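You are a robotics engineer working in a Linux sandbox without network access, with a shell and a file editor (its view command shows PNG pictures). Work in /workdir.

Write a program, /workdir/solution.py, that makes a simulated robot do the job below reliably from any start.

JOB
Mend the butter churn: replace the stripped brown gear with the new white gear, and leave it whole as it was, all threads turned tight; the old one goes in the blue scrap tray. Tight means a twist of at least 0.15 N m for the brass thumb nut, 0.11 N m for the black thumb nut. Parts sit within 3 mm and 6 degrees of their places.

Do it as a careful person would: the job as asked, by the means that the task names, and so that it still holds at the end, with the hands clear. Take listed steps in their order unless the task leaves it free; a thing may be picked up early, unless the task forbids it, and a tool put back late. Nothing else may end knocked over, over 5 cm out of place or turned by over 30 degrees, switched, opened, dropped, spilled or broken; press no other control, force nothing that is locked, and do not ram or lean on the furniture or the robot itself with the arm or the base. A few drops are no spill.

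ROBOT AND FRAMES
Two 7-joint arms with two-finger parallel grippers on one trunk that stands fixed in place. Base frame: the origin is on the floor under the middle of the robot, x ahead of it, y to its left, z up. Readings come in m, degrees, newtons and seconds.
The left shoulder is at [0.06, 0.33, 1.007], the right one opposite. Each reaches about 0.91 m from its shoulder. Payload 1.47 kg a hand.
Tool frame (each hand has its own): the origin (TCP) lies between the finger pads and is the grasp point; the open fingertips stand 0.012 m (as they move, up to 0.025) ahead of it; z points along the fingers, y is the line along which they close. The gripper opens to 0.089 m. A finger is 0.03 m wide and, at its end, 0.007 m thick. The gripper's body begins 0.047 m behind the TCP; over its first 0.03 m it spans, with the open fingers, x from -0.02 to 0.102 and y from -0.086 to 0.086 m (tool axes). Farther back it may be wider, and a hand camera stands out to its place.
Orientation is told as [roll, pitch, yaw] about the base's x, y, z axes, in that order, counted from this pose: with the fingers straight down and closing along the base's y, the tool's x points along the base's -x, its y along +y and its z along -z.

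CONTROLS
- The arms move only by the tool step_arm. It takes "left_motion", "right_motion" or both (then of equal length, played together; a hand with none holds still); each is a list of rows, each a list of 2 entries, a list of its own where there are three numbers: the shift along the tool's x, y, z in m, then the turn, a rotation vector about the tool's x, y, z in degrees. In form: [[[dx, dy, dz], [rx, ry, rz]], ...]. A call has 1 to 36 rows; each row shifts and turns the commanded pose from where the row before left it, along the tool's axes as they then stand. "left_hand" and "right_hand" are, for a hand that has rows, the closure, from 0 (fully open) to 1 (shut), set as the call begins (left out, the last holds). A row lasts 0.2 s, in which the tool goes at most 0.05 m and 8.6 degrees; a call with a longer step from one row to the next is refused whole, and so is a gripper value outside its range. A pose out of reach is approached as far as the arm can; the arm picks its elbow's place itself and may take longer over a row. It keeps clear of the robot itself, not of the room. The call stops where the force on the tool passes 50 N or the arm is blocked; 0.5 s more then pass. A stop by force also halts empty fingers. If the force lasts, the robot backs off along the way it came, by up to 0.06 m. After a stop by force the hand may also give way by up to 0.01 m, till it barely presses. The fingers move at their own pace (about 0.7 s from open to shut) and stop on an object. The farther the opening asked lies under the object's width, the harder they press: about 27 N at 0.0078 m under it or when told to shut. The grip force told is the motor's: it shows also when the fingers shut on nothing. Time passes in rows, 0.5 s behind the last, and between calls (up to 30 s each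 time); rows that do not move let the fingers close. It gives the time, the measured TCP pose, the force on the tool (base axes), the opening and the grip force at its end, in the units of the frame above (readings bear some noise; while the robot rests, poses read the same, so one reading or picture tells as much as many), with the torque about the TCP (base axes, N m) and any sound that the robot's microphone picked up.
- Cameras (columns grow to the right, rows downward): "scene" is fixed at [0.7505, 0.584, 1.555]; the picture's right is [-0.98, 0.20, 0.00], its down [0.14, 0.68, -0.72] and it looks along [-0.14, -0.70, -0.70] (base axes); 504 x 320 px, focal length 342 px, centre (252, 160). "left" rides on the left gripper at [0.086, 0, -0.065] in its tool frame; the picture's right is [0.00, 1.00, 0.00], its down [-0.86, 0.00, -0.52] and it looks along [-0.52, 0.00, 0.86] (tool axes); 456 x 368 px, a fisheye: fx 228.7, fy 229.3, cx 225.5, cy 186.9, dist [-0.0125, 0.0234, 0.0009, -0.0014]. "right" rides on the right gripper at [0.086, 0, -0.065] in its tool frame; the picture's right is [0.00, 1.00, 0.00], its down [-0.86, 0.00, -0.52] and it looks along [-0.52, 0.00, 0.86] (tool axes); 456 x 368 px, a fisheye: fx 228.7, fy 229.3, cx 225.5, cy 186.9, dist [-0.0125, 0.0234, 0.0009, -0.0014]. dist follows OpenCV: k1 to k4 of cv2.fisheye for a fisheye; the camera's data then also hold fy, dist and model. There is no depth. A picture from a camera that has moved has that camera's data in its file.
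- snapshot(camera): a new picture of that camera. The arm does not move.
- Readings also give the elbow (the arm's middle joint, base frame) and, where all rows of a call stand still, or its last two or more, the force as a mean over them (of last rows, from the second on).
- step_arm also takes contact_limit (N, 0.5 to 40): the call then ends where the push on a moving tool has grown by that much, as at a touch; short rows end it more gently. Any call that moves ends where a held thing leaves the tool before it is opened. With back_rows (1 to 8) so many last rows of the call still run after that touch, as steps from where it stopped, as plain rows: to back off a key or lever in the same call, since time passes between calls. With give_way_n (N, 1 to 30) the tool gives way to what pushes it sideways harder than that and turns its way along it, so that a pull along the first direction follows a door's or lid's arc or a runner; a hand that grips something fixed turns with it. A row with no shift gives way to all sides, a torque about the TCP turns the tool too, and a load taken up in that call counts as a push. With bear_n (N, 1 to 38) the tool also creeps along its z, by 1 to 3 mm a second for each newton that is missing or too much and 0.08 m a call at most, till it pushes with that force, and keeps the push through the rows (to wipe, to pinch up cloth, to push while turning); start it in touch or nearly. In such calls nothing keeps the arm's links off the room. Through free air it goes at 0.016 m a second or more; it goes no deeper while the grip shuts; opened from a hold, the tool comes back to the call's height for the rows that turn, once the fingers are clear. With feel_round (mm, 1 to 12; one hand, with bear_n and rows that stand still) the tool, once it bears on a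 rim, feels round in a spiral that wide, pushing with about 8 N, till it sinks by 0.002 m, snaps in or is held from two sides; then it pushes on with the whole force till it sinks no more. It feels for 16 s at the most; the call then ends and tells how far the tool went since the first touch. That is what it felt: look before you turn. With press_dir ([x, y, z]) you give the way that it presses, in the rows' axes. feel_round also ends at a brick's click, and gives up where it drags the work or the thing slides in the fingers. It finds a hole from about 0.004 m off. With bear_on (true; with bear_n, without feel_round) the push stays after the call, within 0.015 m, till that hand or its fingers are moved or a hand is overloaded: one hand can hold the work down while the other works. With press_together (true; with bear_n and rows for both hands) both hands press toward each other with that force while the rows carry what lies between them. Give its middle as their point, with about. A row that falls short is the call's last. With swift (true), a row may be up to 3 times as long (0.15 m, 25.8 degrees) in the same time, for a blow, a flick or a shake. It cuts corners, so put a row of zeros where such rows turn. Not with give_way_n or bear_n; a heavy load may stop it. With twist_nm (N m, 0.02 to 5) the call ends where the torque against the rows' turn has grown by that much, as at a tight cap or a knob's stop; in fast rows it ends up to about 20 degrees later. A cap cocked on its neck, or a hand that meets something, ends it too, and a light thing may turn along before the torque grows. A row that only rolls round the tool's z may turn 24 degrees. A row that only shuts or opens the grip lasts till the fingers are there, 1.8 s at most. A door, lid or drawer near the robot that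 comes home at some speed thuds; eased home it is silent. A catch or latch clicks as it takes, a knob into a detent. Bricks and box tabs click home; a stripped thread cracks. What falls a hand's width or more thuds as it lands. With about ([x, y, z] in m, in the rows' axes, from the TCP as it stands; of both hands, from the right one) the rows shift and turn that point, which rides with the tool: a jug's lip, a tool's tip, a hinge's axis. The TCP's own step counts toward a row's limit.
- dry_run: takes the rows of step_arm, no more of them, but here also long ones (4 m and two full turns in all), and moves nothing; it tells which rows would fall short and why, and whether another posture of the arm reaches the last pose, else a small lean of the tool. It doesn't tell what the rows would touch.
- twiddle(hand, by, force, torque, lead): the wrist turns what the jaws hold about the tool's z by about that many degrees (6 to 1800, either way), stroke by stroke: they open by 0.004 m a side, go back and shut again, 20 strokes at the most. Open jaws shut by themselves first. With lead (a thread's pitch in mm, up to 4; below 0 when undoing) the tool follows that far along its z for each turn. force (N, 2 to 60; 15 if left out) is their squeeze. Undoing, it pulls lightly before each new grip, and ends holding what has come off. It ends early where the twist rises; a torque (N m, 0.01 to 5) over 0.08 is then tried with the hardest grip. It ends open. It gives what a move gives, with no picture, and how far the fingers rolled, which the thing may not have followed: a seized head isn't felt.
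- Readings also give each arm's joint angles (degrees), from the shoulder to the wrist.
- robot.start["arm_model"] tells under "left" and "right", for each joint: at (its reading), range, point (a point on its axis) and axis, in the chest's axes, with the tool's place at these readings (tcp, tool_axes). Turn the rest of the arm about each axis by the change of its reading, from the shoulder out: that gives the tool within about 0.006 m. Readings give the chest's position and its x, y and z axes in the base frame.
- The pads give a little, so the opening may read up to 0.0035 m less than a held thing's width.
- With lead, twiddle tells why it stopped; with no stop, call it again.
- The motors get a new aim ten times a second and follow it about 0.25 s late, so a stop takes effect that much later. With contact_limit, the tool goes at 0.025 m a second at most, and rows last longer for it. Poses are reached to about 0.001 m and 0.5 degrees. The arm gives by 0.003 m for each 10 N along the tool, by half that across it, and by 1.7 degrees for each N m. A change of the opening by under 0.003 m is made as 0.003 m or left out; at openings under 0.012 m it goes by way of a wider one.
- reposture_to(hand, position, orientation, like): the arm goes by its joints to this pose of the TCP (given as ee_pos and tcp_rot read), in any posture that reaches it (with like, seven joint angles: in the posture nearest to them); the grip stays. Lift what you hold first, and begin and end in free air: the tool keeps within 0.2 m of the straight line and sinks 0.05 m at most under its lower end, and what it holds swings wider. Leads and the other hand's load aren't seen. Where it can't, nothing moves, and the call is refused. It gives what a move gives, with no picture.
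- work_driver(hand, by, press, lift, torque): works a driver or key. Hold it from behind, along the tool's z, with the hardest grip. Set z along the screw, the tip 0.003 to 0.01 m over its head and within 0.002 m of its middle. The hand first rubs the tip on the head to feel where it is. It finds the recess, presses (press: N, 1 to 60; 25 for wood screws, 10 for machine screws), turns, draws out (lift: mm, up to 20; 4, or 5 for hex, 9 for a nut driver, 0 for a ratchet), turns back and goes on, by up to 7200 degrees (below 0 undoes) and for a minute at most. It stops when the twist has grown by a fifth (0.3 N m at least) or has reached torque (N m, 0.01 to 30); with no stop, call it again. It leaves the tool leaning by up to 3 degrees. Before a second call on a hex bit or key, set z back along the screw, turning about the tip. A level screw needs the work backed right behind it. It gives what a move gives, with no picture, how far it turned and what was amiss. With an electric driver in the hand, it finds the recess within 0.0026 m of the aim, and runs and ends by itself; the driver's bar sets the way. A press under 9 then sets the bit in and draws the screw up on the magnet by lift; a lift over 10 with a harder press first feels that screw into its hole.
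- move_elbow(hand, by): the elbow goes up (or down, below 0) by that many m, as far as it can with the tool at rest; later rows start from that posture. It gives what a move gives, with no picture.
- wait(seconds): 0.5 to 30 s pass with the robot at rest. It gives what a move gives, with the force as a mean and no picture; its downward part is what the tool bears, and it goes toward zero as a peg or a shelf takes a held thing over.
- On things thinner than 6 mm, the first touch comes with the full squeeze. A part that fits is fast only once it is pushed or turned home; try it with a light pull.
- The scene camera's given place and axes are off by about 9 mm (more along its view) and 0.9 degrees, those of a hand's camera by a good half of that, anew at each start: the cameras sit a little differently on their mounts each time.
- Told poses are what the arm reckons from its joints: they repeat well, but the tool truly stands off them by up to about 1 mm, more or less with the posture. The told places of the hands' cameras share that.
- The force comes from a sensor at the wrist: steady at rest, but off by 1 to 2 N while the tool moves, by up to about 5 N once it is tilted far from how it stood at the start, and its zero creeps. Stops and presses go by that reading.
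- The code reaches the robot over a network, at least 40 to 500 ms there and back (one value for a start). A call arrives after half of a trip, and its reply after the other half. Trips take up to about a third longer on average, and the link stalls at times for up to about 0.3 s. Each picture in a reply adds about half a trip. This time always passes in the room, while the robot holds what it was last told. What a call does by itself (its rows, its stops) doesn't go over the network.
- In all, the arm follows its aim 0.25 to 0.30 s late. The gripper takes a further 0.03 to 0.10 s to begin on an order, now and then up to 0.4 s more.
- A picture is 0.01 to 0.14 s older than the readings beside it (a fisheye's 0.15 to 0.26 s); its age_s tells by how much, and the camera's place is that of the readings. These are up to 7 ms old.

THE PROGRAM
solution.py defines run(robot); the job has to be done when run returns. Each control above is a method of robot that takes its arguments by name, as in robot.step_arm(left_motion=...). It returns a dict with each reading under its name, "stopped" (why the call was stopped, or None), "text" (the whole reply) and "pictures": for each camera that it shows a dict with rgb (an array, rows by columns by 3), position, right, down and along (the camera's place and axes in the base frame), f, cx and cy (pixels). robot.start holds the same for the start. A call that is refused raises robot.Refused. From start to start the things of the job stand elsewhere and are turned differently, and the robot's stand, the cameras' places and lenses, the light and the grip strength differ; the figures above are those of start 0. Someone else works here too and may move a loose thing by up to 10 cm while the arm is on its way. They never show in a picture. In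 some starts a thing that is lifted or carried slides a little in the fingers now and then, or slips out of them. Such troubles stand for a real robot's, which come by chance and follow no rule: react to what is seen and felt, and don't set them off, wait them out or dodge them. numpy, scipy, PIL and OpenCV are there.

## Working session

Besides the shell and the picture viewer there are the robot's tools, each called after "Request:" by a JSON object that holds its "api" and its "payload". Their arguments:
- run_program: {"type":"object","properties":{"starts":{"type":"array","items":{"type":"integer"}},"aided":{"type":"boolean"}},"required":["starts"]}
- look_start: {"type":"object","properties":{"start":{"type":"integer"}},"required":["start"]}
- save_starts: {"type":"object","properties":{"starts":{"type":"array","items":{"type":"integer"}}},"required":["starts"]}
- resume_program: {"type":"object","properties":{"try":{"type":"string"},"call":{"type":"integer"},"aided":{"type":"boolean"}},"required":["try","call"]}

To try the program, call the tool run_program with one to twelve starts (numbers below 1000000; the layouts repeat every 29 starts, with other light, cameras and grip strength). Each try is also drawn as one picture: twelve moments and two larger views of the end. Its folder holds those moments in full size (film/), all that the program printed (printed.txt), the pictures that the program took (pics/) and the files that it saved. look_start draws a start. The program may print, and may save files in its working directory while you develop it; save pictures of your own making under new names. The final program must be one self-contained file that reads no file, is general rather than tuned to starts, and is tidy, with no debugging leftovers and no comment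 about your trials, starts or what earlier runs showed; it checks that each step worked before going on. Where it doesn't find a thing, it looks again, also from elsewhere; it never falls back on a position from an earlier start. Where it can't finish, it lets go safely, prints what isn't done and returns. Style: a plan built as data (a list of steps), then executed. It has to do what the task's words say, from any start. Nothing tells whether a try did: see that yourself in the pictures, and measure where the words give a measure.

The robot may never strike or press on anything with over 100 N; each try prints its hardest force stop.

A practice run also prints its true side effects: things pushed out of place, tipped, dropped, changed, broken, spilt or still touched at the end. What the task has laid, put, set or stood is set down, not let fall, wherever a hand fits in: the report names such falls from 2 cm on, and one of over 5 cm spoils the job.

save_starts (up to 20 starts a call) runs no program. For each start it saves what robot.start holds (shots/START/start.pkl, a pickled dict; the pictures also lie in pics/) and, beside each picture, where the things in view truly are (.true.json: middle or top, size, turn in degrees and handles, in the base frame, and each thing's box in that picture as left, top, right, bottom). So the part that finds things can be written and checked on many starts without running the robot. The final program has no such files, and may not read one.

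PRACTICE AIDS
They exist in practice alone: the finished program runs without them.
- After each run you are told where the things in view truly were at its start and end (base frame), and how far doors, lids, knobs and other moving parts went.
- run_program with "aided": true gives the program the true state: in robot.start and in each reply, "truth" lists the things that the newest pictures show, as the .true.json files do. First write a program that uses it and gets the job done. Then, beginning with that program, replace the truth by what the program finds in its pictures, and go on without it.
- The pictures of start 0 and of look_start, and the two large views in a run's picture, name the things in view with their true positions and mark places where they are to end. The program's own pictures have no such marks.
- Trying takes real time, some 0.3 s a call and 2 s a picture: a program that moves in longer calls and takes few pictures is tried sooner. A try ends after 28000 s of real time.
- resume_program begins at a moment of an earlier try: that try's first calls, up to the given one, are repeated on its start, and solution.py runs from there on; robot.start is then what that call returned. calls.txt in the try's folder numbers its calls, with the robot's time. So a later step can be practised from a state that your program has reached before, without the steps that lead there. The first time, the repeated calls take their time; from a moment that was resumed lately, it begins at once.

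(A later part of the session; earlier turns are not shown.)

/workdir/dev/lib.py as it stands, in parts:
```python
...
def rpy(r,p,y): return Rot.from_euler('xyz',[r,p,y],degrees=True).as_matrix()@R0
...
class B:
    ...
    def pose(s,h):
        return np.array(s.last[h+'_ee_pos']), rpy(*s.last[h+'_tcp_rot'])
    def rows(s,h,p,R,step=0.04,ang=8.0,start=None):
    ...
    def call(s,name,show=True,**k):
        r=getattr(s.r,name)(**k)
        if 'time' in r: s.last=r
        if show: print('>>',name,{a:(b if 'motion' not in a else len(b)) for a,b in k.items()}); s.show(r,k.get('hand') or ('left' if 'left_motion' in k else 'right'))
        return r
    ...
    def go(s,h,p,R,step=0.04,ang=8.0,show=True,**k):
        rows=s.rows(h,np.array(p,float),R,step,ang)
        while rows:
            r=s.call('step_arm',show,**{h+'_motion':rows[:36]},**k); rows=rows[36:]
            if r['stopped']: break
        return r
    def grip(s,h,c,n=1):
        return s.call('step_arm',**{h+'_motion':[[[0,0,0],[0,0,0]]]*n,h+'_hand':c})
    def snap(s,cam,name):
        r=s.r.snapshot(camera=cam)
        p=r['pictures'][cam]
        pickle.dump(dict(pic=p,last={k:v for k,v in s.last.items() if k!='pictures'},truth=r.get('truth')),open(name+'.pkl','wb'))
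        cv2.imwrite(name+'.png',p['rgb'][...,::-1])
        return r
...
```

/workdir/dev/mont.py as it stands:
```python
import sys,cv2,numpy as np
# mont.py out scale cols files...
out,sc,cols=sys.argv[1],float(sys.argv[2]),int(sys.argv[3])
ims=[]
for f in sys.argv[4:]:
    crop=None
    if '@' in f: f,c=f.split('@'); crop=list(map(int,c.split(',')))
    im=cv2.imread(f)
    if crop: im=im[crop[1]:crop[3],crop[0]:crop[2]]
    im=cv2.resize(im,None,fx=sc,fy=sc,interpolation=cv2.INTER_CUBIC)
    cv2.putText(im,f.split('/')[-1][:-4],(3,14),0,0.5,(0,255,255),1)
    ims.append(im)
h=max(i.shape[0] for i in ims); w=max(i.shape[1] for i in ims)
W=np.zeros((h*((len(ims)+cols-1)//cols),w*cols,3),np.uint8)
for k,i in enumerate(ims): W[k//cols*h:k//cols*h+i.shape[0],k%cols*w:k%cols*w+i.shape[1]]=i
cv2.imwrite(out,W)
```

View /tmp/m.png

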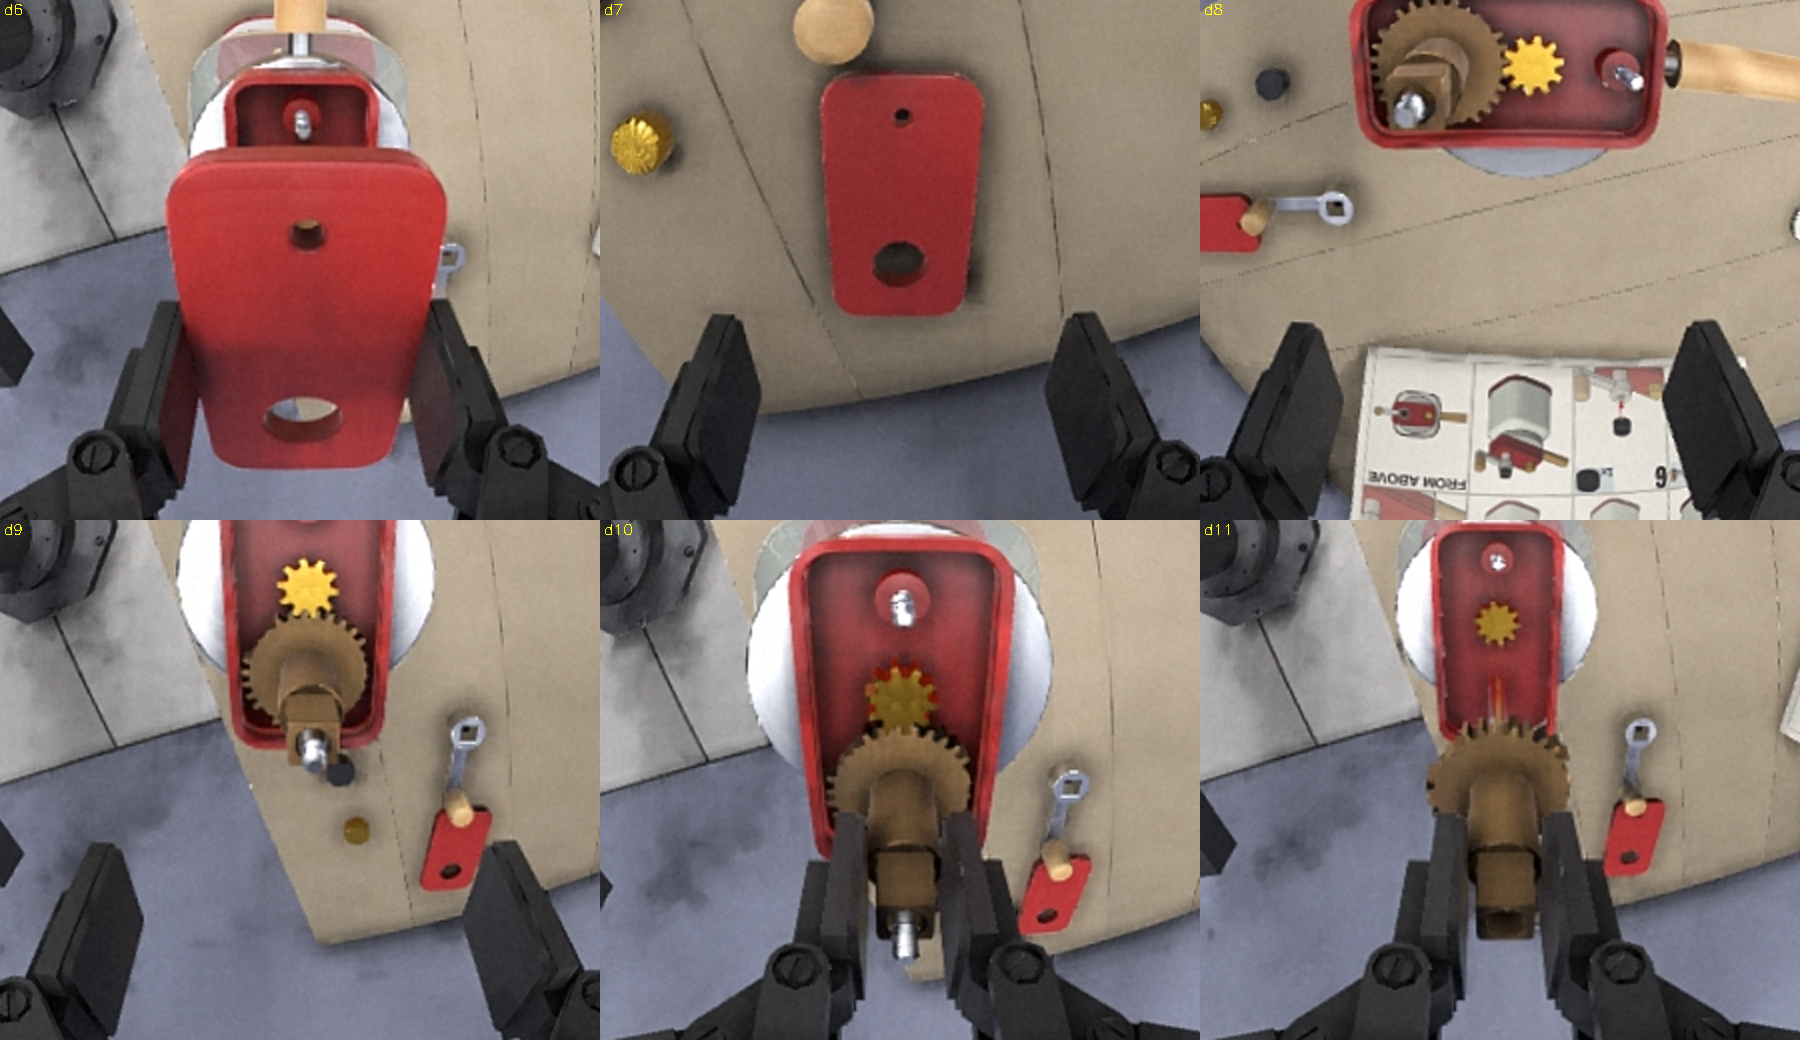

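```bash
cd /workdir; tail -1 runs/009_start0/calls.txt; cp dev/lib.py solution.py; cat >> solution.py <<'EOF'
def tp(r,n): return [t for t in r['truth'] if t['name']==n][0]
def run(robot):
    b=B(robot); h='right'
    c=np.array([0.6092,-0.2499,0])
    for dx,dy,a in [(0.004,0,0),(0.002,0,0),(0,0.0015,0),(0,0,6),(0,0,3),(0,0,45)]:
        R=rpy(0,0,-106+a)
        b.go(h,c+[dx,dy,1.04],R,show=False)
        b.go(h,c+[dx,dy,1.04],R,show=False)
        print('offset',dx,dy,a)
        b.go(h,c+[dx,dy,0.955],R,step=0.003,contact_limit=4)
        r=b.snap(h,'g')
        print([(t['centre'],t['yaw'],t['tilt']) for t in [tp(r,'stripped brown gear'),tp(r,'butter churn')]])
        if a==45: break
        p,R=b.pose(h)
        b.go(h,[p[0],p[1],1.04],R,step=0.01,show=False)
    p,R=b.pose(h)
    b.go(h,p+[0,0,0.001],rpy(0,0,-106),ang=3,twist_nm=0.1)
    r=b.snap(h,'g')
    print([(t['centre'],t['yaw'],t['tilt']) for t in [tp(r,'stripped brown gear'),tp(r,'butter churn')]])
    b.grip(h,0.1)
    R=rpy(0,0,-106)
    b.go(h,[0.618,-0.218,1.0],R,show=False)
    b.go(h,[0.618,-0.218,0.92],R,step=0.004,contact_limit=4)
    b.grip(h,1)
    p,R=b.pose(h)
    for k in range(3):
        b.go(h,p,rpy(0,0,-106+3*k+3),ang=1)
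        b.call('wait',seconds=1)
    b.go(h,p+[0,0,0.01],R,step=0.002)
    b.call('wait',seconds=1)
    b.go(h,p,R,step=0.002)
    b.grip(h,0.1)
    b.go(h,p+[0,0,0.1],R,show=False)
    b.go(h,[0.55,-0.15,1.05],rpy(0,0,-180),show=False)
    b.go('left',[0.40,0.22,1.15],rpy(0,0,0),show=False)
    b.go('left',[0.50,0.15,1.15],rpy(-50,0,0))
    b.snap('left','h0'); b.snap('scene','h1')
    b.go(h,[0.55,-0.15,1.05],rpy(0,0,-90),show=False)
    b.snap('left','h2'); b.snap('scene','h3')
EOF
```

```text
137 621.7 s snapshot
```

Request:
{"api": "resume_program", "payload": {"try": "runs/009_start0", "call": 137, "aided": true}}

```text
start 0: the program ran to its end; ended at 719 s after 54 calls; force stops 0; side effects: none; picture: runs/010_start0/film.png
truly, at the start (base frame, m): butter churn middle [0.626, -0.189, 0.855], turned -106.0 degrees; new white gear middle [0.843, 0.022, 0.77], turned 73.0 degrees; gear cover middle [0.615, -0.227, 0.917], turned -106.0 degrees; churn crank middle [0.6, -0.281, 0.963], turned -106.0 degrees; brass thumb nut middle [0.626, -0.19, 0.929], turned -106.0 degrees; black thumb nut middle [0.609, -0.251, 0.969], turned -106.0 degrees; stripped brown gear middle [0.609, -0.251, 0.93], turned -106.0 degrees; churn scrap top [0.619, 0.16, 0.744], turned -95.0 degrees; blue scrap tray middle [0.619, 0.16, 0.751], turned -95.0 degrees
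truly, at the end (base frame, m): butter churn middle [0.627, -0.189, 0.855], turned -106.0 degrees; new white gear middle [0.843, 0.022, 0.77], turned 73.0 degrees; gear cover middle [0.69, -0.529, 0.745], turned -106.0 degrees; churn crank middle [0.701, -0.419, 0.762], turned -106.0 degrees; brass thumb nut middle [0.6, -0.47, 0.747], turned -17.0 degrees; black thumb nut middle [0.6, -0.4, 0.748], turned -16.0 degrees; stripped brown gear middle [0.609, -0.251, 0.93], turned -105.0 degrees; churn scrap top [0.619, 0.16, 0.744], turned -95.0 degrees; blue scrap tray middle [0.619, 0.16, 0.751], turned -95.0 degrees
e: [0.0 -0.1 -0.3] | mean force: [0.04 -0.05 -0.39] | tq: [0.01 0.0 0.01] | w: 0.0805 | gf: 0.1
>> step_arm {'right_motion': 20, 'contact_limit': 4}
   time: 686.5 | p: [0.6187 -0.2184 0.9197] | r: [0.2 -0.1 -106.1] | force: [0.0 0.0 -0.4] | tq: [-0.01 -0.02 0.03] | w: 0.0805 | gf: 0.1
>> step_arm {'right_motion': 1, 'right_hand': 1}
   time: 688.3 | p: [0.6182 -0.218 0.92] | r: [0.2 -0.1 -106.0] | force: [-3.4 -0.9 1.0] | mean force: [-2.17 -0.27 0.29] | tq: [-0.09 0.0 0.0] | w: 0.058 | gf: 27.2
>> step_arm {'right_motion': 4}
   time: 689.9 | p: [0.6187 -0.2179 0.92] | r: [0.2 -0.1 -102.9] | force: [0.4 1.5 -0.3] | tq: [-0.09 -0.13 0.08] | w: 0.058 | gf: 26.7
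>> wait {'seconds': 1}
   time: 691.7 | p: [0.6187 -0.2179 0.92] | r: [0.3 -0.1 -102.9] | force: [2.2 -0.5 -0.3] | mean force: [1.62 0.31 0.01] | tq: [0.37 0.16 -0.09] | w: 0.058 | gf: 26.9
>> step_arm {'right_motion': 3}
   time: 693.1 | p: [0.6183 -0.2179 0.92] | r: [0.2 -0.2 -99.8] | force: [1.8 1.1 -0.6] | tq: [-0.18 -0.32 0.15] | w: 0.058 | gf: 27.0
>> wait {'seconds': 1}
   time: 694.9 | p: [0.6183 -0.2181 0.92] | r: [0.2 -0.2 -99.8] | force: [2.7 0.8 -0.4] | mean force: [2.62 -0.49 -0.16] | tq: [-0.15 -0.26 0.15] | w: 0.058 | gf: 27.3
>> step_arm {'right_motion': 3}
   time: 696.6 | p: [0.618 -0.2193 0.92] | r: [0.1 0.2 -97.1] | force: [-1.4 -2.1 -0.2] | tq: [0.01 -0.34 0.0] | w: 0.058 | gf: 26.7
>> wait {'seconds': 1}
   time: 698.4 | p: [0.618 -0.2192 0.92] | r: [0.1 0.2 -97.2] | force: [-1.8 -2.5 -0.1] | mean force: [-1.39 -2.34 -0.21] | tq: [-0.04 -0.29 -0.03] | w: 0.058 | gf: 26.6
>> step_arm {'right_motion': 6}
   time: 700.4 | p: [0.6175 -0.2178 0.9255] | r: [-0.4 -0.1 -106.1] | force: [0.0 -0.2 -12.2] | tq: [0.0 0.02 0.01] | w: 0.058 | gf: 27.3
>> wait {'seconds': 1}
   time: 702.2 | p: [0.6179 -0.2179 0.9297] | r: [-0.3 0.0 -106.1] | force: [0.3 -0.3 -12.0] | mean force: [0.18 -0.32 -11.98] | tq: [0.05 0.02 0.01] | w: 0.058 | gf: 26.7
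>> step_arm {'right_motion': 5}
   time: 704.1 | p: [0.6181 -0.2179 0.9203] | r: [0.2 0.0 -106.1] | force: [-0.1 -0.4 -12.0] | tq: [0.04 -0.01 0.01] | w: 0.058 | gf: 26.4
>> step_arm {'right_motion': 1, 'right_hand': 0.1}
   time: 705.3 | p: [0.6191 -0.2178 0.9211] | r: [0.2 0.0 -106.1] | force: [0.2 -0.1 -0.4] | mean force: [-0.09 -0.3 -2.76] | tq: [0.01 0.01 0.02] | w: 0.0796 | gf: 0.1
>> step_arm {'left_motion': 7}
   time: 713.5 | p: [0.5005 0.1488 1.1497] | r: [-49.6 0.2 -0.3] | force: [0.2 -0.6 -1.0] | tq: [-0.05 0.04 -0.03] | w: 0.0888 | gf: 0.1
```

```bash
cd /workdir/runs/010_start0; head -28 printed.txt | grep -v ">>" | cut -c1-220; python3 ../../dev/mont.py /tmp/m.png 1.6 2 h0.png h1.png h2.png h3.png; cd /workdir;  python3 -c "
import json,pickle,numpy as np
for s in range(29):
    T={}
    for c in ['scene','left','right']:
        for t in json.load(open(f'shots/{s}/pics/000_{c}.true.json'))['things']: T[t['name']]=t
    tr=np.array(T['churn scrap']['top'][:2]); g=np.array(T['new white gear']['centre'][:2]); c=np.array(T['butter churn']['centre'][:2]); k=np.array(T['black thumb nut']['centre'][:2])
    R=np.array([.06,-.33]);L=np.array([.06,.33]);n=np.linalg.norm
    print(s,'tray',tr,'%.2f'%n(tr-R),'gear R %.3f L %.3f'%(n(g-R),n(g-L)),'g-c',(g-c).round(2),'%.2f'%n(g-c),'post %.3f brass %.3f'%(n(k-R),n(c-R)), T.get('butter churn leaflet',{}).get('centre'))
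"
```

```text
offset 0.004 0 0
   time: 625.9 | p: [0.6132 -0.2494 1.0304] | r: [-0.1 0.0 -105.8] | force: [0.0 0.0 -0.3] | tq: [0.01 0.03 0.01] | w: 0.0205 | gf: 26.6 | stopped in row 6 (right hand): touch
[([0.613, -0.25, 1.0], -106.0, 0), ([0.626, -0.188, 0.855], -106.0, 0)]
offset 0.002 0 0
   time: 632.2 | p: [0.6101 -0.2498 1.019] | r: [-0.2 0.0 -106.3] | force: [-1.3 0.1 -0.6] | tq: [0.03 0.08 0.02] | w: 0.0205 | gf: 27.7 | stopped in row 10 (right hand): touch
[([0.61, -0.25, 0.988], -106.0, 1), ([0.626, -0.188, 0.855], -106.0, 0)]
offset 0 0.0015 0
   time: 641.6 | p: [0.6092 -0.2496 0.978] | r: [-0.1 -0.1 -106.4] | force: [-0.5 -2.5 -1.0] | tq: [-0.02 0.01 0.02] | w: 0.0205 | gf: 26.8 | stopped in row 24 (right hand): touch
[([0.609, -0.25, 0.948], -106.0, 2), ([0.626, -0.188, 0.855], -106.0, 0)]
offset 0 0 6
   time: 653.3 | p: [0.6084 -0.25 0.9606] | r: [0.1 -0.1 -100.1] | force: [0.2 -0.1 -0.6] | tq: [0.01 0.02 0.03] | w: 0.0205 | gf: 26.7 | stopped in row 29 (right hand): touch
[([0.608, -0.251, 0.93], -100.0, 0), ([0.626, -0.188, 0.855], -106.0, 0)]
offset 0 0 3
   time: 665.1 | p: [0.6089 -0.2496 0.9606] | r: [-0.2 -0.1 -103.0] | force: [0.4 -0.7 0.1] | tq: [0.05 -0.02 0.02] | w: 0.0205 | gf: 27.1 | stopped in row 29 (right hand): touch
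[([0.608, -0.25, 0.93], -103.0, 0), ([0.626, -0.188, 0.855], -106.0, 0)]
offset 0 0 45
   time: 673.9 | p: [0.6088 -0.2499 1.019] | r: [0.3 -0.2 -60.7] | force: [0.0 -0.2 -0.7] | tq: [-0.02 0.03 0.02] | w: 0.0205 | gf: 27.5 | stopped in row 10 (right hand): touch
[([0.609, -0.25, 0.989], -61.0, 0), ([0.626, -0.188, 0.855], -106.0, 0)]
   time: 678.4 | p: [0.6093 -0.2496 1.0203] | r: [-0.2 0.0 -106.1] | force: [0.1 -0.1 -0.5] | tq: [0.01 0.01 0.01] | w: 0.0205 | gf: 27.3
[([0.609, -0.25, 0.99], -106.0, 0), ([0.626, -0.188, 0.855], -106.0, 0)]
0 tray [0.619 0.16 ] 0.74 gear R 0.858 L 0.841 g-c [0.22 0.21] 0.30 post 0.555 brass 0.583 None
1 tray [0.674 0.277] 0.86 gear R 0.855 L 0.771 g-c [0.09 0.28] 0.29 post 0.640 brass 0.669 None
2 tray [0.644 0.11 ] 0.73 gear R 0.857 L 0.938 g-c [0.15 0.22] 0.26 post 0.632 brass 0.682 None
3 tray [0.807 0.213] 0.92 gear R 0.720 L 0.836 g-c [ 0.15 -0.01] 0.15 post 0.587 brass 0.581 None
4 tray [0.706 0.305] 0.91 gear R 0.812 L 0.812 g-c [0.13 0.22] 0.26 post 0.611 brass 0.619 None
5 tray [0.74  0.189] 0.86 gear R 0.793 L 0.980 g-c [ 0.16 -0.06] 0.17 post 0.595 brass 0.643 None
6 tray [0.752 0.402] 1.01 gear R 0.746 L 0.659 g-c [-0.02  0.29] 0.29 post 0.646 brass 0.653 None
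7 tray [0.679 0.186] 0.81 gear R 0.847 L 0.904 g-c [0.19 0.13] 0.23 post 0.645 brass 0.634 None
8 tray [0.767 0.219] 0.90 gear R 0.824 L 0.747 g-c [0.13 0.2 ] 0.23 post 0.647 brass 0.623 None
9 tray [0.71  0.285] 0.89 gear R 0.842 L 0.760 g-c [0.09 0.3 ] 0.32 post 0.620 brass 0.643 None
10 tray [0.822 0.266] 0.97 gear R 0.730 L 0.582 g-c [-0.06  0.26] 0.27 post 0.634 brass 0.646 None
11 tray [0.602 0.197] 0.76 gear R 0.683 L 0.858 g-c [ 0.13 -0.1 ] 0.16 post 0.572 brass 0.591 None
12 tray [0.762 0.192] 0.87 gear R 0.742 L 0.733 g-c [0.02 0.33] 0.33 post 0.630 brass 0.636 None
13 tray [0.812 0.171] 0.90 gear R 0.576 L 0.780 g-c [-0.04 -0.16] 0.17 post 0.657 brass 0.663 None
14 tray [0.629 0.104] 0.72 gear R 0.533 L 0.895 g-c [-0.1  -0.23] 0.25 post 0.600 brass 0.654 None
15 tray [0.646 0.209] 0.80 gear R 0.744 L 0.655 g-c [0.03 0.24] 0.24 post 0.613 brass 0.614 None
16 tray [0.625 0.078] 0.70 gear R 0.692 L 0.914 g-c [ 0.06 -0.15] 0.16 post 0.634 brass 0.665 None
17 tray [0.717 0.314] 0.92 gear R 0.823 L 0.906 g-c [0.13 0.06] 0.14 post 0.658 brass 0.684 None
18 tray [0.638 0.26 ] 0.83 gear R 0.684 L 0.694 g-c [-0.03  0.19] 0.19 post 0.643 brass 0.645 None
19 tray [0.652 0.159] 0.77 gear R 0.833 L 0.803 g-c [0.13 0.28] 0.31 post 0.612 brass 0.628 None
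20 tray [0.695 0.36 ] 0.94 gear R 0.857 L 0.741 g-c [0.09 0.24] 0.25 post 0.655 brass 0.672 None
21 tray [0.677 0.158] 0.79 gear R 0.606 L 0.895 g-c [-0.   -0.18] 0.18 post 0.655 brass 0.638 None
22 tray [0.606 0.219] 0.77 gear R 0.685 L 0.875 g-c [ 0.06 -0.19] 0.20 post 0.640 brass 0.687 None
23 tray [0.739 0.267] 0.90 gear R 0.809 L 0.817 g-c [0.17 0.09] 0.19 post 0.629 brass 0.618 None
24 tray [0.662 0.239] 0.83 gear R 0.899 L 0.820 g-c [0.17 0.12] 0.21 post 0.642 brass 0.688 None
25 tray [0.779 0.281] 0.94 gear R 0.769 L 0.749 g-c [0.11 0.16] 0.20 post 0.578 brass 0.600 None
26 tray [0.692 0.225] 0.84 gear R 0.739 L 0.784 g-c [0.02 0.17] 0.17 post 0.654 brass 0.673 None
27 tray [0.649 0.173] 0.77 gear R 0.655 L 0.990 g-c [ 0.04 -0.22] 0.22 post 0.599 brass 0.622 None
28 tray [0.651 0.206] 0.80 gear R 0.751 L 0.890 g-c [ 0.15 -0.06] 0.16 post 0.579 brass 0.620 None
```

View /tmp/m.png

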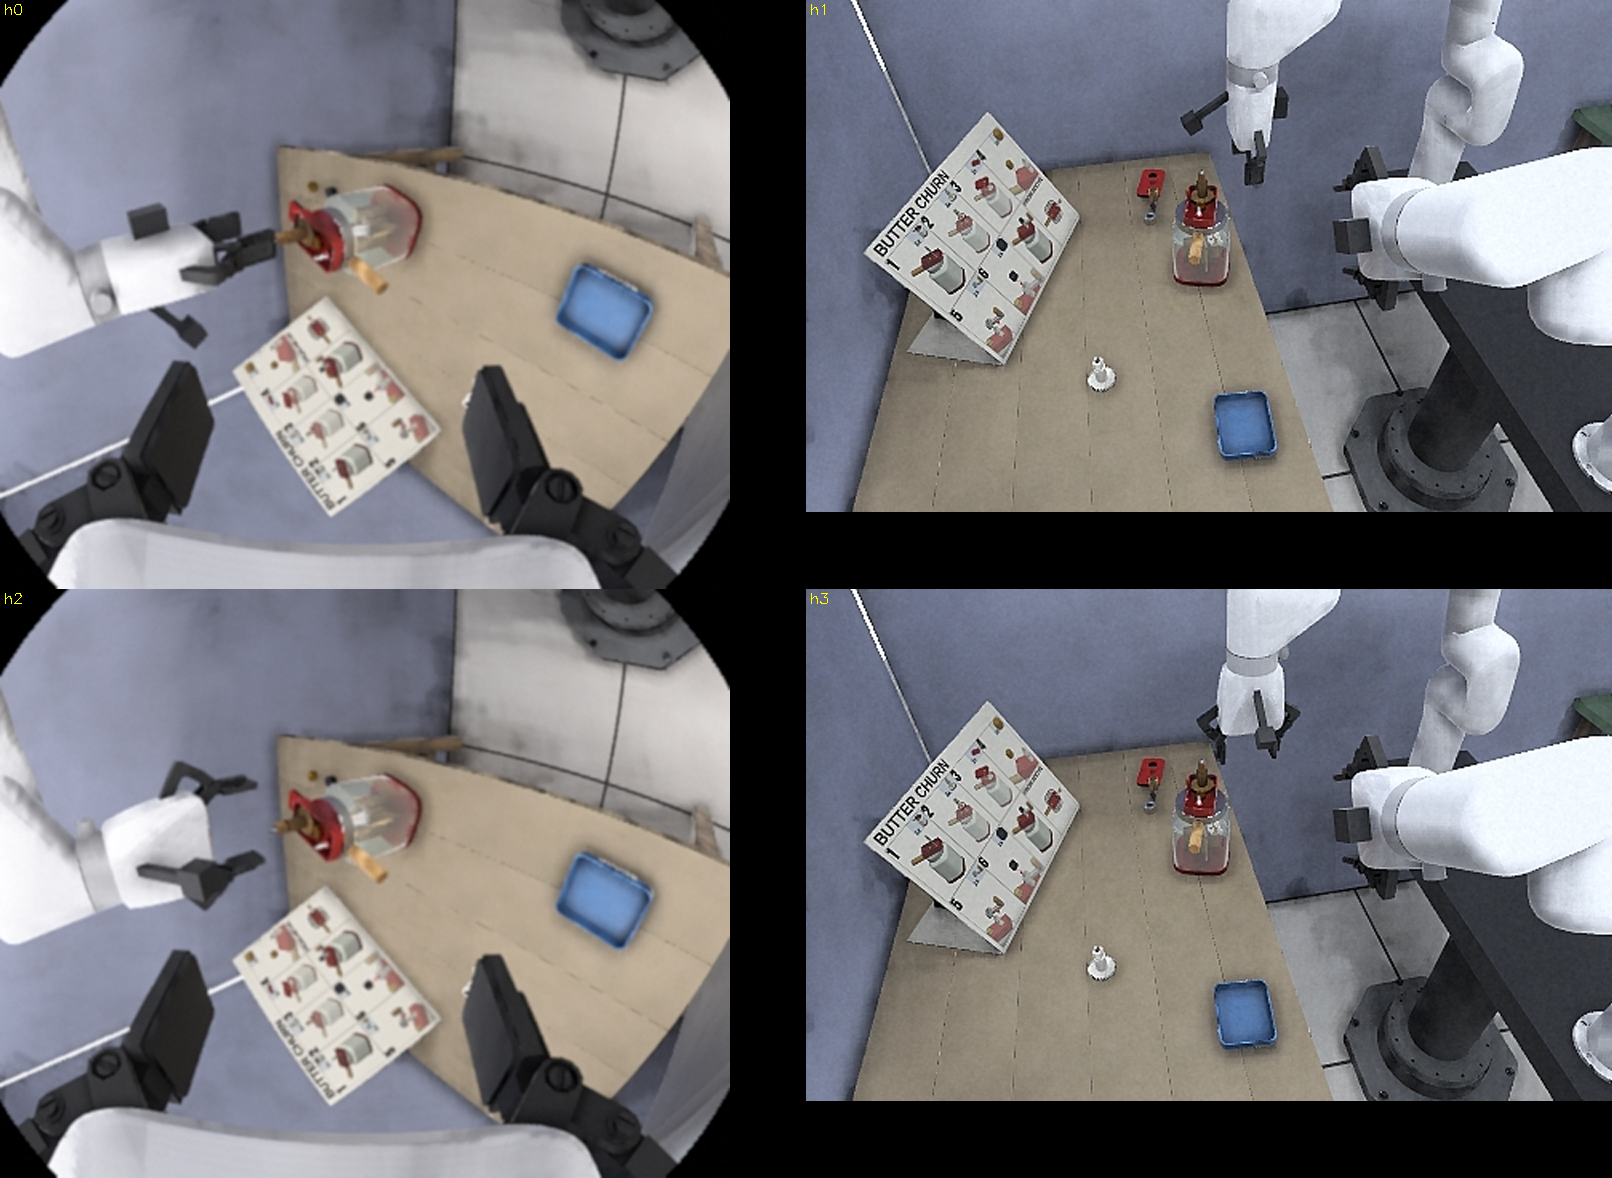

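```bash
cd /workdir && cp dev/lib.py solution.py; cat >> solution.py <<'EOF'
def tp(r,n): return [t for t in r['truth'] if t['name']==n][0]
def run(robot):
    b=B(robot); h='right'
    Z=[[0,0,0],[0,0,0]]
    def st(rows,**k):
        r=b.call('step_arm',False,right_motion=rows,**k)
        print(rows[0],len(rows),k,r['right_ee_pos'],r['right_tcp_rot'],r['right_force'],r['stopped'])
    b.go(h,[0.609,-0.25,1.05],rpy(0,0,-90))
    for i in range(2): st([Z])
    for i in range(6): st([[[0.0003,0,0],[0,0,0]]])
    for i in range(6): st([[[-0.0003,0,0],[0,0,0]]])
    for i in range(4): st([[[0,0.0003,0],[0,0,0]]])
    for i in range(3): st([[[0,0,0],[0.2,0,0]]])
    for i in range(3): st([[[0,0,0],[-0.2,0,0]]])
    for i in range(4):
        st([[[0,0,-0.02],[0,0,0]]]); st([[[0,0,0.02],[0,0,0]]]+[Z]*(i//2*4))
    for i in range(2):
        st([[[0,0,-0.002],[0,0,0]]]*5); st([[[0,0,0.002],[0,0,0]]]*5)
    for i in range(2):
        st([[[0,0,0],[0,0,24]]]*7); st([[[0,0,0],[0,0,-24]]]*7)
EOF
```

```text
(no output)
```

Request:
{"api": "resume_program", "payload": {"try": "runs/009_start0", "call": 137, "aided": true}}

```text
start 0: the program ran to its end; ended at 676 s after 41 calls; force stops 0; side effects: churn worn gear is still touched; picture: runs/011_start0/film.png
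truly, at the start (base frame, m): butter churn middle [0.626, -0.189, 0.855], turned -106.0 degrees; new white gear middle [0.843, 0.022, 0.77], turned 73.0 degrees; gear cover middle [0.615, -0.227, 0.917], turned -106.0 degrees; churn crank middle [0.6, -0.281, 0.963], turned -106.0 degrees; brass thumb nut middle [0.626, -0.19, 0.929], turned -106.0 degrees; black thumb nut middle [0.609, -0.251, 0.969], turned -106.0 degrees; stripped brown gear middle [0.609, -0.251, 0.93], turned -106.0 degrees; churn scrap top [0.619, 0.16, 0.744], turned -95.0 degrees; blue scrap tray middle [0.619, 0.16, 0.751], turned -95.0 degrees
truly, at the end (base frame, m): butter churn middle [0.626, -0.188, 0.855], turned -106.0 degrees; new white gear middle [0.843, 0.022, 0.77], turned 73.0 degrees; gear cover middle [0.69, -0.529, 0.745], turned -106.0 degrees; churn crank middle [0.701, -0.419, 0.762], turned -106.0 degrees; brass thumb nut middle [0.6, -0.47, 0.747], turned -17.0 degrees; black thumb nut middle [0.6, -0.4, 0.748], turned -16.0 degrees; stripped brown gear middle [0.611, -0.25, 1.02], turned -90.0 degrees; churn scrap top [0.619, 0.16, 0.744], turned -95.0 degrees; blue scrap tray middle [0.619, 0.16, 0.751], turned -95.0 degrees
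3] [0.1, -0.1, -0.9] None
[[0, 0.0003, 0], [0, 0, 0]] 1 {} [0.6102, -0.2504, 1.0501] [-0.3, 0.1, -90.3] [0.1, -0.4, -0.8] None
[[0, 0.0003, 0], [0, 0, 0]] 1 {} [0.6102, -0.2504, 1.0501] [-0.3, 0.1, -90.3] [0.0, -0.2, -0.7] None
[[0, 0.0003, 0], [0, 0, 0]] 1 {} [0.6102, -0.2504, 1.0501] [-0.3, 0.1, -90.3] [0.0, -0.3, -0.6] None
[[0, 0, 0], [0.2, 0, 0]] 1 {} [0.6102, -0.2504, 1.0501] [-0.3, 0.1, -90.3] [0.0, -0.4, -0.7] None
[[0, 0, 0], [0.2, 0, 0]] 1 {} [0.6102, -0.2504, 1.0501] [-0.3, 0.1, -90.3] [-0.1, -0.4, -0.7] None
[[0, 0, 0], [0.2, 0, 0]] 1 {} [0.6106, -0.2491, 1.0498] [-0.9, -0.3, -90.3] [0.0, -0.2, -0.7] None
[[0, 0, 0], [-0.2, 0, 0]] 1 {} [0.6105, -0.2493, 1.05] [-0.9, -0.3, -90.3] [0.1, -0.4, -0.5] None
[[0, 0, 0], [-0.2, 0, 0]] 1 {} [0.6101, -0.2505, 1.0499] [-0.4, -0.4, -90.3] [0.2, -0.2, -0.6] None
[[0, 0, 0], [-0.2, 0, 0]] 1 {} [0.6104, -0.2495, 1.05] [-0.4, -0.4, -90.3] [0.0, -0.3, -0.7] None
[[0, 0, -0.02], [0, 0, 0]] 1 {} [0.6102, -0.2495, 1.0698] [-0.5, -0.4, -90.3] [0.1, 0.0, -0.5] None
[[0, 0, 0.02], [0, 0, 0]] 1 {} [0.6112, -0.2511, 1.0513] [-0.1, 0.1, -90.3] [0.0, 0.0, -0.4] None
[[0, 0, -0.02], [0, 0, 0]] 1 {} [0.6109, -0.2501, 1.0704] [-0.3, 0.1, -90.3] [0.2, -0.5, -0.2] None
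[[0, 0, 0.02], [0, 0, 0]] 1 {} [0.6105, -0.2506, 1.0509] [-0.1, 0.0, -90.3] [0.1, -0.5, 0.2] None
[[0, 0, -0.02], [0, 0, 0]] 1 {} [0.6109, -0.25, 1.07] [-0.1, -0.1, -90.2] [0.1, -0.3, -0.4] None
[[0, 0, 0.02], [0, 0, 0]] 5 {} [0.6103, -0.2501, 1.05] [-0.1, -0.1, -90.2] [0.1, -0.3, -0.6] None
[[0, 0, -0.02], [0, 0, 0]] 1 {} [0.6105, -0.2501, 1.0695] [-0.2, 0.0, -90.2] [0.1, -0.4, -0.8] None
[[0, 0, 0.02], [0, 0, 0]] 5 {} [0.6105, -0.25, 1.0499] [-0.1, -0.1, -90.2] [0.3, -0.3, -0.6] None
[[0, 0, -0.002], [0, 0, 0]] 5 {} [0.6103, -0.25, 1.0599] [-0.1, -0.1, -90.2] [0.0, -0.2, -0.9] None
[[0, 0, 0.002], [0, 0, 0]] 5 {} [0.6105, -0.2504, 1.0502] [-0.1, -0.1, -90.3] [0.2, -0.2, -0.5] None
[[0, 0, -0.002], [0, 0, 0]] 5 {} [0.6103, -0.2501, 1.0607] [0.0, -0.1, -90.2] [0.1, -0.3, -0.8] None
[[0, 0, 0.002], [0, 0, 0]] 5 {} [0.6102, -0.2502, 1.0502] [-0.1, -0.1, -90.3] [0.0, -0.1, -0.7] None
[[0, 0, 0], [0, 0, 24]] 7 {} [0.6105, -0.2497, 1.05] [0.3, 0.2, 102.0] [0.1, -0.3, -0.7] None
[[0, 0, 0], [0, 0, -24]] 7 {} [0.6107, -0.2506, 1.0492] [-0.4, -0.2, -90.3] [0.1, -0.4, -0.6] None
[[0, 0, 0], [0, 0, 24]] 7 {} [0.6109, -0.2493, 1.0501] [0.2, 0.0, 102.0] [-0.1, -0.4, -0.7] None
[[0, 0, 0], [0, 0, -24]] 7 {} [0.6109, -0.25, 1.0502] [-0.1, -0.1, -90.2] [0.3, -0.3, -0.6] None
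```

```bash
cd /workdir; cat runs/011_start0/printed.txt | head -22 | cut -c1-150
```

```text
>> step_arm {'right_motion': 2}
   time: 623.1 | p: [0.6092 -0.2503 1.0504] | r: [-0.4 0.1 -90.2] | force: [0.0 -0.6 -0.7] | tq: [0.08 -0.01 0.02] | w: 0.0205 | gf: 26.8
[[0, 0, 0], [0, 0, 0]] 1 {} [0.6092, -0.2502, 1.0505] [-0.3, 0.1, -90.3] [0.1, -0.1, -0.6] None
[[0, 0, 0], [0, 0, 0]] 1 {} [0.6092, -0.2501, 1.0505] [-0.3, 0.1, -90.3] [0.1, -0.3, -0.7] None
[[0.0003, 0, 0], [0, 0, 0]] 1 {} [0.6092, -0.2502, 1.0505] [-0.3, 0.1, -90.3] [0.0, -0.2, -0.7] None
[[0.0003, 0, 0], [0, 0, 0]] 1 {} [0.6094, -0.2491, 1.0504] [-0.3, 0.1, -90.3] [0.0, -0.3, -0.6] None
[[0.0003, 0, 0], [0, 0, 0]] 1 {} [0.6094, -0.2492, 1.0503] [-0.3, 0.1, -90.3] [0.0, -0.3, -0.7] None
[[0.0003, 0, 0], [0, 0, 0]] 1 {} [0.6094, -0.2492, 1.0503] [-0.3, 0.1, -90.3] [0.1, -0.2, -0.7] None
[[0.0003, 0, 0], [0, 0, 0]] 1 {} [0.6097, -0.248, 1.0504] [-0.3, 0.1, -90.3] [0.2, -0.2, -0.6] None
[[0.0003, 0, 0], [0, 0, 0]] 1 {} [0.6097, -0.2481, 1.0504] [-0.3, 0.1, -90.3] [0.0, -0.2, -0.7] None
[[-0.0003, 0, 0], [0, 0, 0]] 1 {} [0.6097, -0.2481, 1.0503] [-0.3, 0.1, -90.3] [0.1, -0.1, -0.6] None
[[-0.0003, 0, 0], [0, 0, 0]] 1 {} [0.6097, -0.2481, 1.0504] [-0.3, 0.1, -90.3] [0.2, -0.3, -0.7] None
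[[-0.0003, 0, 0], [0, 0, 0]] 1 {} [0.6094, -0.2494, 1.0502] [-0.3, 0.1, -90.3] [0.1, -0.2, -0.7] None
[[-0.0003, 0, 0], [0, 0, 0]] 1 {} [0.6094, -0.2493, 1.0503] [-0.3, 0.1, -90.3] [0.1, 0.0, -0.8] None
[[-0.0003, 0, 0], [0, 0, 0]] 1 {} [0.6094, -0.2493, 1.0503] [-0.3, 0.1, -90.3] [0.0, -0.2, -0.7] None
[[-0.0003, 0, 0], [0, 0, 0]] 1 {} [0.6093, -0.2503, 1.0501] [-0.4, 0.1, -90.3] [-0.1, -0.1, -0.8] None
[[0, 0.0003, 0], [0, 0, 0]] 1 {} [0.6093, -0.2502, 1.0502] [-0.3, 0.1, -90.3] [0.1, -0.1, -0.9] None
[[0, 0.0003, 0], [0, 0, 0]] 1 {} [0.6102, -0.2504, 1.0501] [-0.3, 0.1, -90.3] [0.1, -0.4, -0.8] None
[[0, 0.0003, 0], [0, 0, 0]] 1 {} [0.6102, -0.2504, 1.0501] [-0.3, 0.1, -90.3] [0.0, -0.2, -0.7] None
[[0, 0.0003, 0], [0, 0, 0]] 1 {} [0.6102, -0.2504, 1.0501] [-0.3, 0.1, -90.3] [0.0, -0.3, -0.6] None
[[0, 0, 0], [0.2, 0, 0]] 1 {} [0.6102, -0.2504, 1.0501] [-0.3, 0.1, -90.3] [0.0, -0.4, -0.7] None
[[0, 0, 0], [0.2, 0, 0]] 1 {} [0.6102, -0.2504, 1.0501] [-0.3, 0.1, -90.3] [-0.1, -0.4, -0.7] None
```

```bash
cd /workdir && cat >> dev/lib.py <<'EOF'
def tp(r,n):
    l=[t for t in r['truth'] if t['name']==n]
    return (l[0]['centre'],l[0]['yaw'],l[0]['tilt']) if l else None
Z=[[0,0,0],[0,0,0]]
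def fine(b,h,p,R):
    p=np.array(p,float)
    b.go(h,p+[0,0,0.008],R,show=False)
    b.go(h,p+[0,0,0.004],R,step=0.002,show=False)
    b.go(h,p,R,step=0.002,show=False)
EOF
cp dev/lib.py solution.py; cat >> solution.py <<'EOF'
def run(robot):
    b=B(robot); h='right'
    c=np.array([0.6088,-0.2499,0]); R=rpy(0,0,-106)
    def rep():
        r=b.snap(h,'g'); print('      ',tp(r,'stripped brown gear'),tp(r,'butter churn'))
    def up():
        p,R=b.pose(h); b.go(h,[p[0],p[1],1.04],R,step=0.01,show=False)
    for dx,dy in [(0.001,0),(0,-0.002),(-0.003,0)]:
        fine(b,h,c+[dx,dy,1.035],R); print('A',dx,dy,b.pose(h)[0])
        p,_=b.pose(h)
        b.go(h,[p[0],p[1],0.957],R,step=0.003,contact_limit=10); rep(); up()
    for dx,dy in [(0.003,0),(0,-0.003),(-0.002,0.003)]:
        fine(b,h,c+[dx,dy,1.033],R); print('B',dx,dy,b.pose(h)[0])
        b.call('step_arm',right_motion=[Z]*5,bear_n=8,feel_round=5); rep()
        if b.pose(h)[0][2]>0.965: b.call('step_arm',right_motion=[Z]*5,bear_n=8,feel_round=3); rep()
        up()
EOF
```

```text
(no output)
```

Request:
{"api": "resume_program", "payload": {"try": "runs/009_start0", "call": 137, "aided": true}}

```text
start 0: the program ran to its end; ended at 738 s after 40 calls; force stops 0; side effects: churn worn gear is still touched; picture: runs/012_start0/film.png
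truly, at the start (base frame, m): butter churn middle [0.626, -0.189, 0.855], turned -106.0 degrees; new white gear middle [0.843, 0.022, 0.77], turned 73.0 degrees; gear cover middle [0.615, -0.227, 0.917], turned -106.0 degrees; churn crank middle [0.6, -0.281, 0.963], turned -106.0 degrees; brass thumb nut middle [0.626, -0.19, 0.929], turned -106.0 degrees; black thumb nut middle [0.609, -0.251, 0.969], turned -106.0 degrees; stripped brown gear middle [0.609, -0.251, 0.93], turned -106.0 degrees; churn scrap top [0.619, 0.16, 0.744], turned -95.0 degrees; blue scrap tray middle [0.619, 0.16, 0.751], turned -95.0 degrees
truly, at the end (base frame, m): butter churn middle [0.627, -0.196, 0.855], turned -106.0 degrees; new white gear middle [0.843, 0.022, 0.77], turned 73.0 degrees; gear cover middle [0.69, -0.529, 0.745], turned -106.0 degrees; churn crank middle [0.701, -0.419, 0.762], turned -106.0 degrees; brass thumb nut middle [0.6, -0.47, 0.747], turned -17.0 degrees; black thumb nut middle [0.6, -0.4, 0.748], turned -16.0 degrees; stripped brown gear middle [0.609, -0.258, 1.011], turned -106.0 degrees; churn scrap top [0.619, 0.16, 0.744], turned -95.0 degrees; blue scrap tray middle [0.619, 0.16, 0.751], turned -95.0 degrees
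 1.0337]
>> step_arm {'right_motion': 5, 'bear_n': 8, 'feel_round': 5}
   time: 671.8 | p: [0.6088 -0.2483 1.0068] | r: [-1.6 -0.7 -106.1] | force: [-0.5 0.0 0.3] | mean force: [-0.76 -0.34 4.8] | tq: [0.03 0.01 0.01] | w: 0.0205 | gf: 26.8 | the right tool went since the first touch: [-0.0037 0.0008 -0.0236] | stopped in row 5 (right hand): it sank and bears again or is held from two sides; the commanded pose is now the measured one
       ([0.607, -0.25, 0.977], -106.0, 7) ([0.626, -0.191, 0.855], -108.0, 0)
>> step_arm {'right_motion': 5, 'bear_n': 8, 'feel_round': 3}
   time: 679.0 | p: [0.6084 -0.2509 1.0001] | r: [-1.1 -0.6 -106.2] | force: [-0.2 -0.4 -0.9] | mean force: [-1.74 -1.93 6.75] | tq: [0.02 0.01 0.01] | w: 0.0205 | gf: 26.8 | the right tool went since the first touch: [-0.0001 -0.0023 -0.0065] | stopped in row 5 (right hand): it sank and bears again or is held from two sides; the commanded pose is now the measured one
       ([0.607, -0.252, 0.971], -106.0, 4) ([0.626, -0.191, 0.855], -108.0, 0)
B 0 -0.003 [ 0.6086 -0.2516  1.0327]
>> step_arm {'right_motion': 5, 'bear_n': 8, 'feel_round': 5}
   time: 708.1 | p: [0.6106 -0.256 0.9594] | r: [0.1 -0.3 -106.2] | force: [-5.4 -3.5 6.5] | mean force: [-1.28 -2.48 5.54] | tq: [0.04 0.07 0.04] | w: 0.0205 | gf: 26.4 | the right tool went since the first touch: [0.0025 -0.0031 -0.0007]
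       ([0.61, -0.257, 0.93], -106.0, 0) ([0.627, -0.195, 0.855], -105.0, 0)
B -0.002 0.003 [ 0.6062 -0.2477  1.0328]
>> step_arm {'right_motion': 5, 'bear_n': 8, 'feel_round': 5}
   time: 725.9 | p: [0.6073 -0.2535 1.0056] | r: [2.0 -0.2 -105.7] | force: [0.5 -0.9 0.0] | mean force: [0.17 0.28 5.71] | tq: [0.07 -0.03 0.03] | w: 0.0205 | gf: 27.1 | the right tool went since the first touch: [0.0005 -0.0063 -0.0241] | stopped in row 5 (right hand): it sank and bears again or is held from two sides; the commanded pose is now the measured one
       ([0.608, -0.255, 0.976], -107.0, 7) ([0.627, -0.196, 0.855], -106.0, 0)
>> step_arm {'right_motion': 5, 'bear_n': 8, 'feel_round': 3}
   time: 734.6 | p: [0.6093 -0.2571 0.9587] | r: [0.7 -0.6 -105.7] | force: [-0.1 -0.4 0.3] | mean force: [-0.2 -1.22 3.64] | tq: [0.02 -0.02 0.01] | w: 0.0205 | gf: 26.8 | the right tool went since the first touch: [0.0019 -0.0036 -0.0467] | stopped in row 5 (right hand): it sank and bears again or is held from two sides; the commanded pose is now the measured one
       ([0.609, -0.258, 0.93], -106.0, 0) ([0.627, -0.196, 0.855], -106.0, 0)
```

```bash
cd /workdir; cat runs/012_start0/printed.txt | head -14 | cut -c1-250
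```

```text
A 0.001 0 [ 0.6103 -0.2492  1.0355]
>> step_arm {'right_motion': 27, 'contact_limit': 10}
   time: 631.8 | p: [0.6098 -0.2499 0.9607] | r: [-0.1 0.4 -106.0] | force: [-3.0 -3.1 4.6] | tq: [0.01 0.1 0.04] | w: 0.0205 | gf: 27.0
       ([0.609, -0.25, 0.93], -106.0, 0) ([0.626, -0.188, 0.855], -106.0, 0)
A 0 -0.002 [ 0.6085 -0.2517  1.0357]
>> step_arm {'right_motion': 27, 'contact_limit': 10}
   time: 644.9 | p: [0.6088 -0.2507 0.9604] | r: [0.0 0.0 -105.8] | force: [-0.4 2.1 5.3] | tq: [0.07 0.1 0.02] | w: 0.0205 | gf: 26.8
       ([0.609, -0.251, 0.93], -106.0, 0) ([0.626, -0.189, 0.855], -106.0, 0)
A -0.003 0 [ 0.6058 -0.2502  1.0344]
>> step_arm {'right_motion': 26, 'contact_limit': 10}
   time: 658.0 | p: [0.6065 -0.2509 0.9606] | r: [0.1 0.1 -106.0] | force: [0.3 -2.1 6.4] | tq: [0.01 0.15 0.02] | w: 0.0205 | gf: 26.9
       ([0.607, -0.251, 0.93], -106.0, 0) ([0.626, -0.19, 0.855], -108.0, 0)
B 0.003 0 [ 0.6121 -0.2495  1.0337]
>> step_arm {'right_motion': 5, 'bear_n': 8, 'feel_round': 5}
```

```bash
cd /workdir && cp dev/lib.py solution.py; cat >> solution.py <<'EOF'
def run(robot):
    b=B(robot); h='right'
    R=rpy(0,0,-106)
    def go(p,R=R,**k): return b.go(h,p,R,show='contact_limit' in k,**k)
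    def grip(c): b.call('step_arm',False,right_motion=[Z],right_hand=c)
    def rep(*n):
        r=b.snap(h,'g%d'%b.n); b.n+=1; print('      ',[tp(r,k) for k in n],tp(r,'butter churn'))
    def up(z):
        p,R=b.pose(h); b.go(h,[p[0],p[1],z],R,step=0.01,show=False)
    grip(0.5); up(1.03); grip(0.1)
    go([0.69,-0.529,1.03]); go([0.69,-0.529,0.80]); go([0.69,-0.529,0.763],step=0.004); grip(1); up(1.03)
    for dx,dy,a in [(0.002,0,0),(0,-0.002,2),(0,0,0)]:
        fine(b,h,[0.6153+dx,-0.2268+dy,1.0],rpy(0,0,-106+a)); p,R1=b.pose(h)
        rep('gear cover')
        go([p[0],p[1],0.931],R1,step=0.003,contact_limit=10); rep('gear cover')
        if dx or dy: up(1.0)
    grip(0.1); up(1.03); grip(0.5)
    go([0.6,-0.47,1.03]); go([0.6,-0.47,0.80]); go([0.6,-0.47,0.7685],step=0.004); grip(1); up(1.03)
    R=rpy(0,0,60)
    go([0.626,-0.19,1.0],R); 
    for dx,dy in [(0.006,0),(0.003,0),(0,0.002),(0.001,0),(0,0)]:
        fine(b,h,[0.626+dx,-0.19+dy,0.965],R); p,R1=b.pose(h); print(p)
        go([p[0],p[1],0.94],R1,step=0.002,contact_limit=5); rep('brass thumb nut')
        if dx or dy: up(0.97)
EOF
```

```text
(no output)
```

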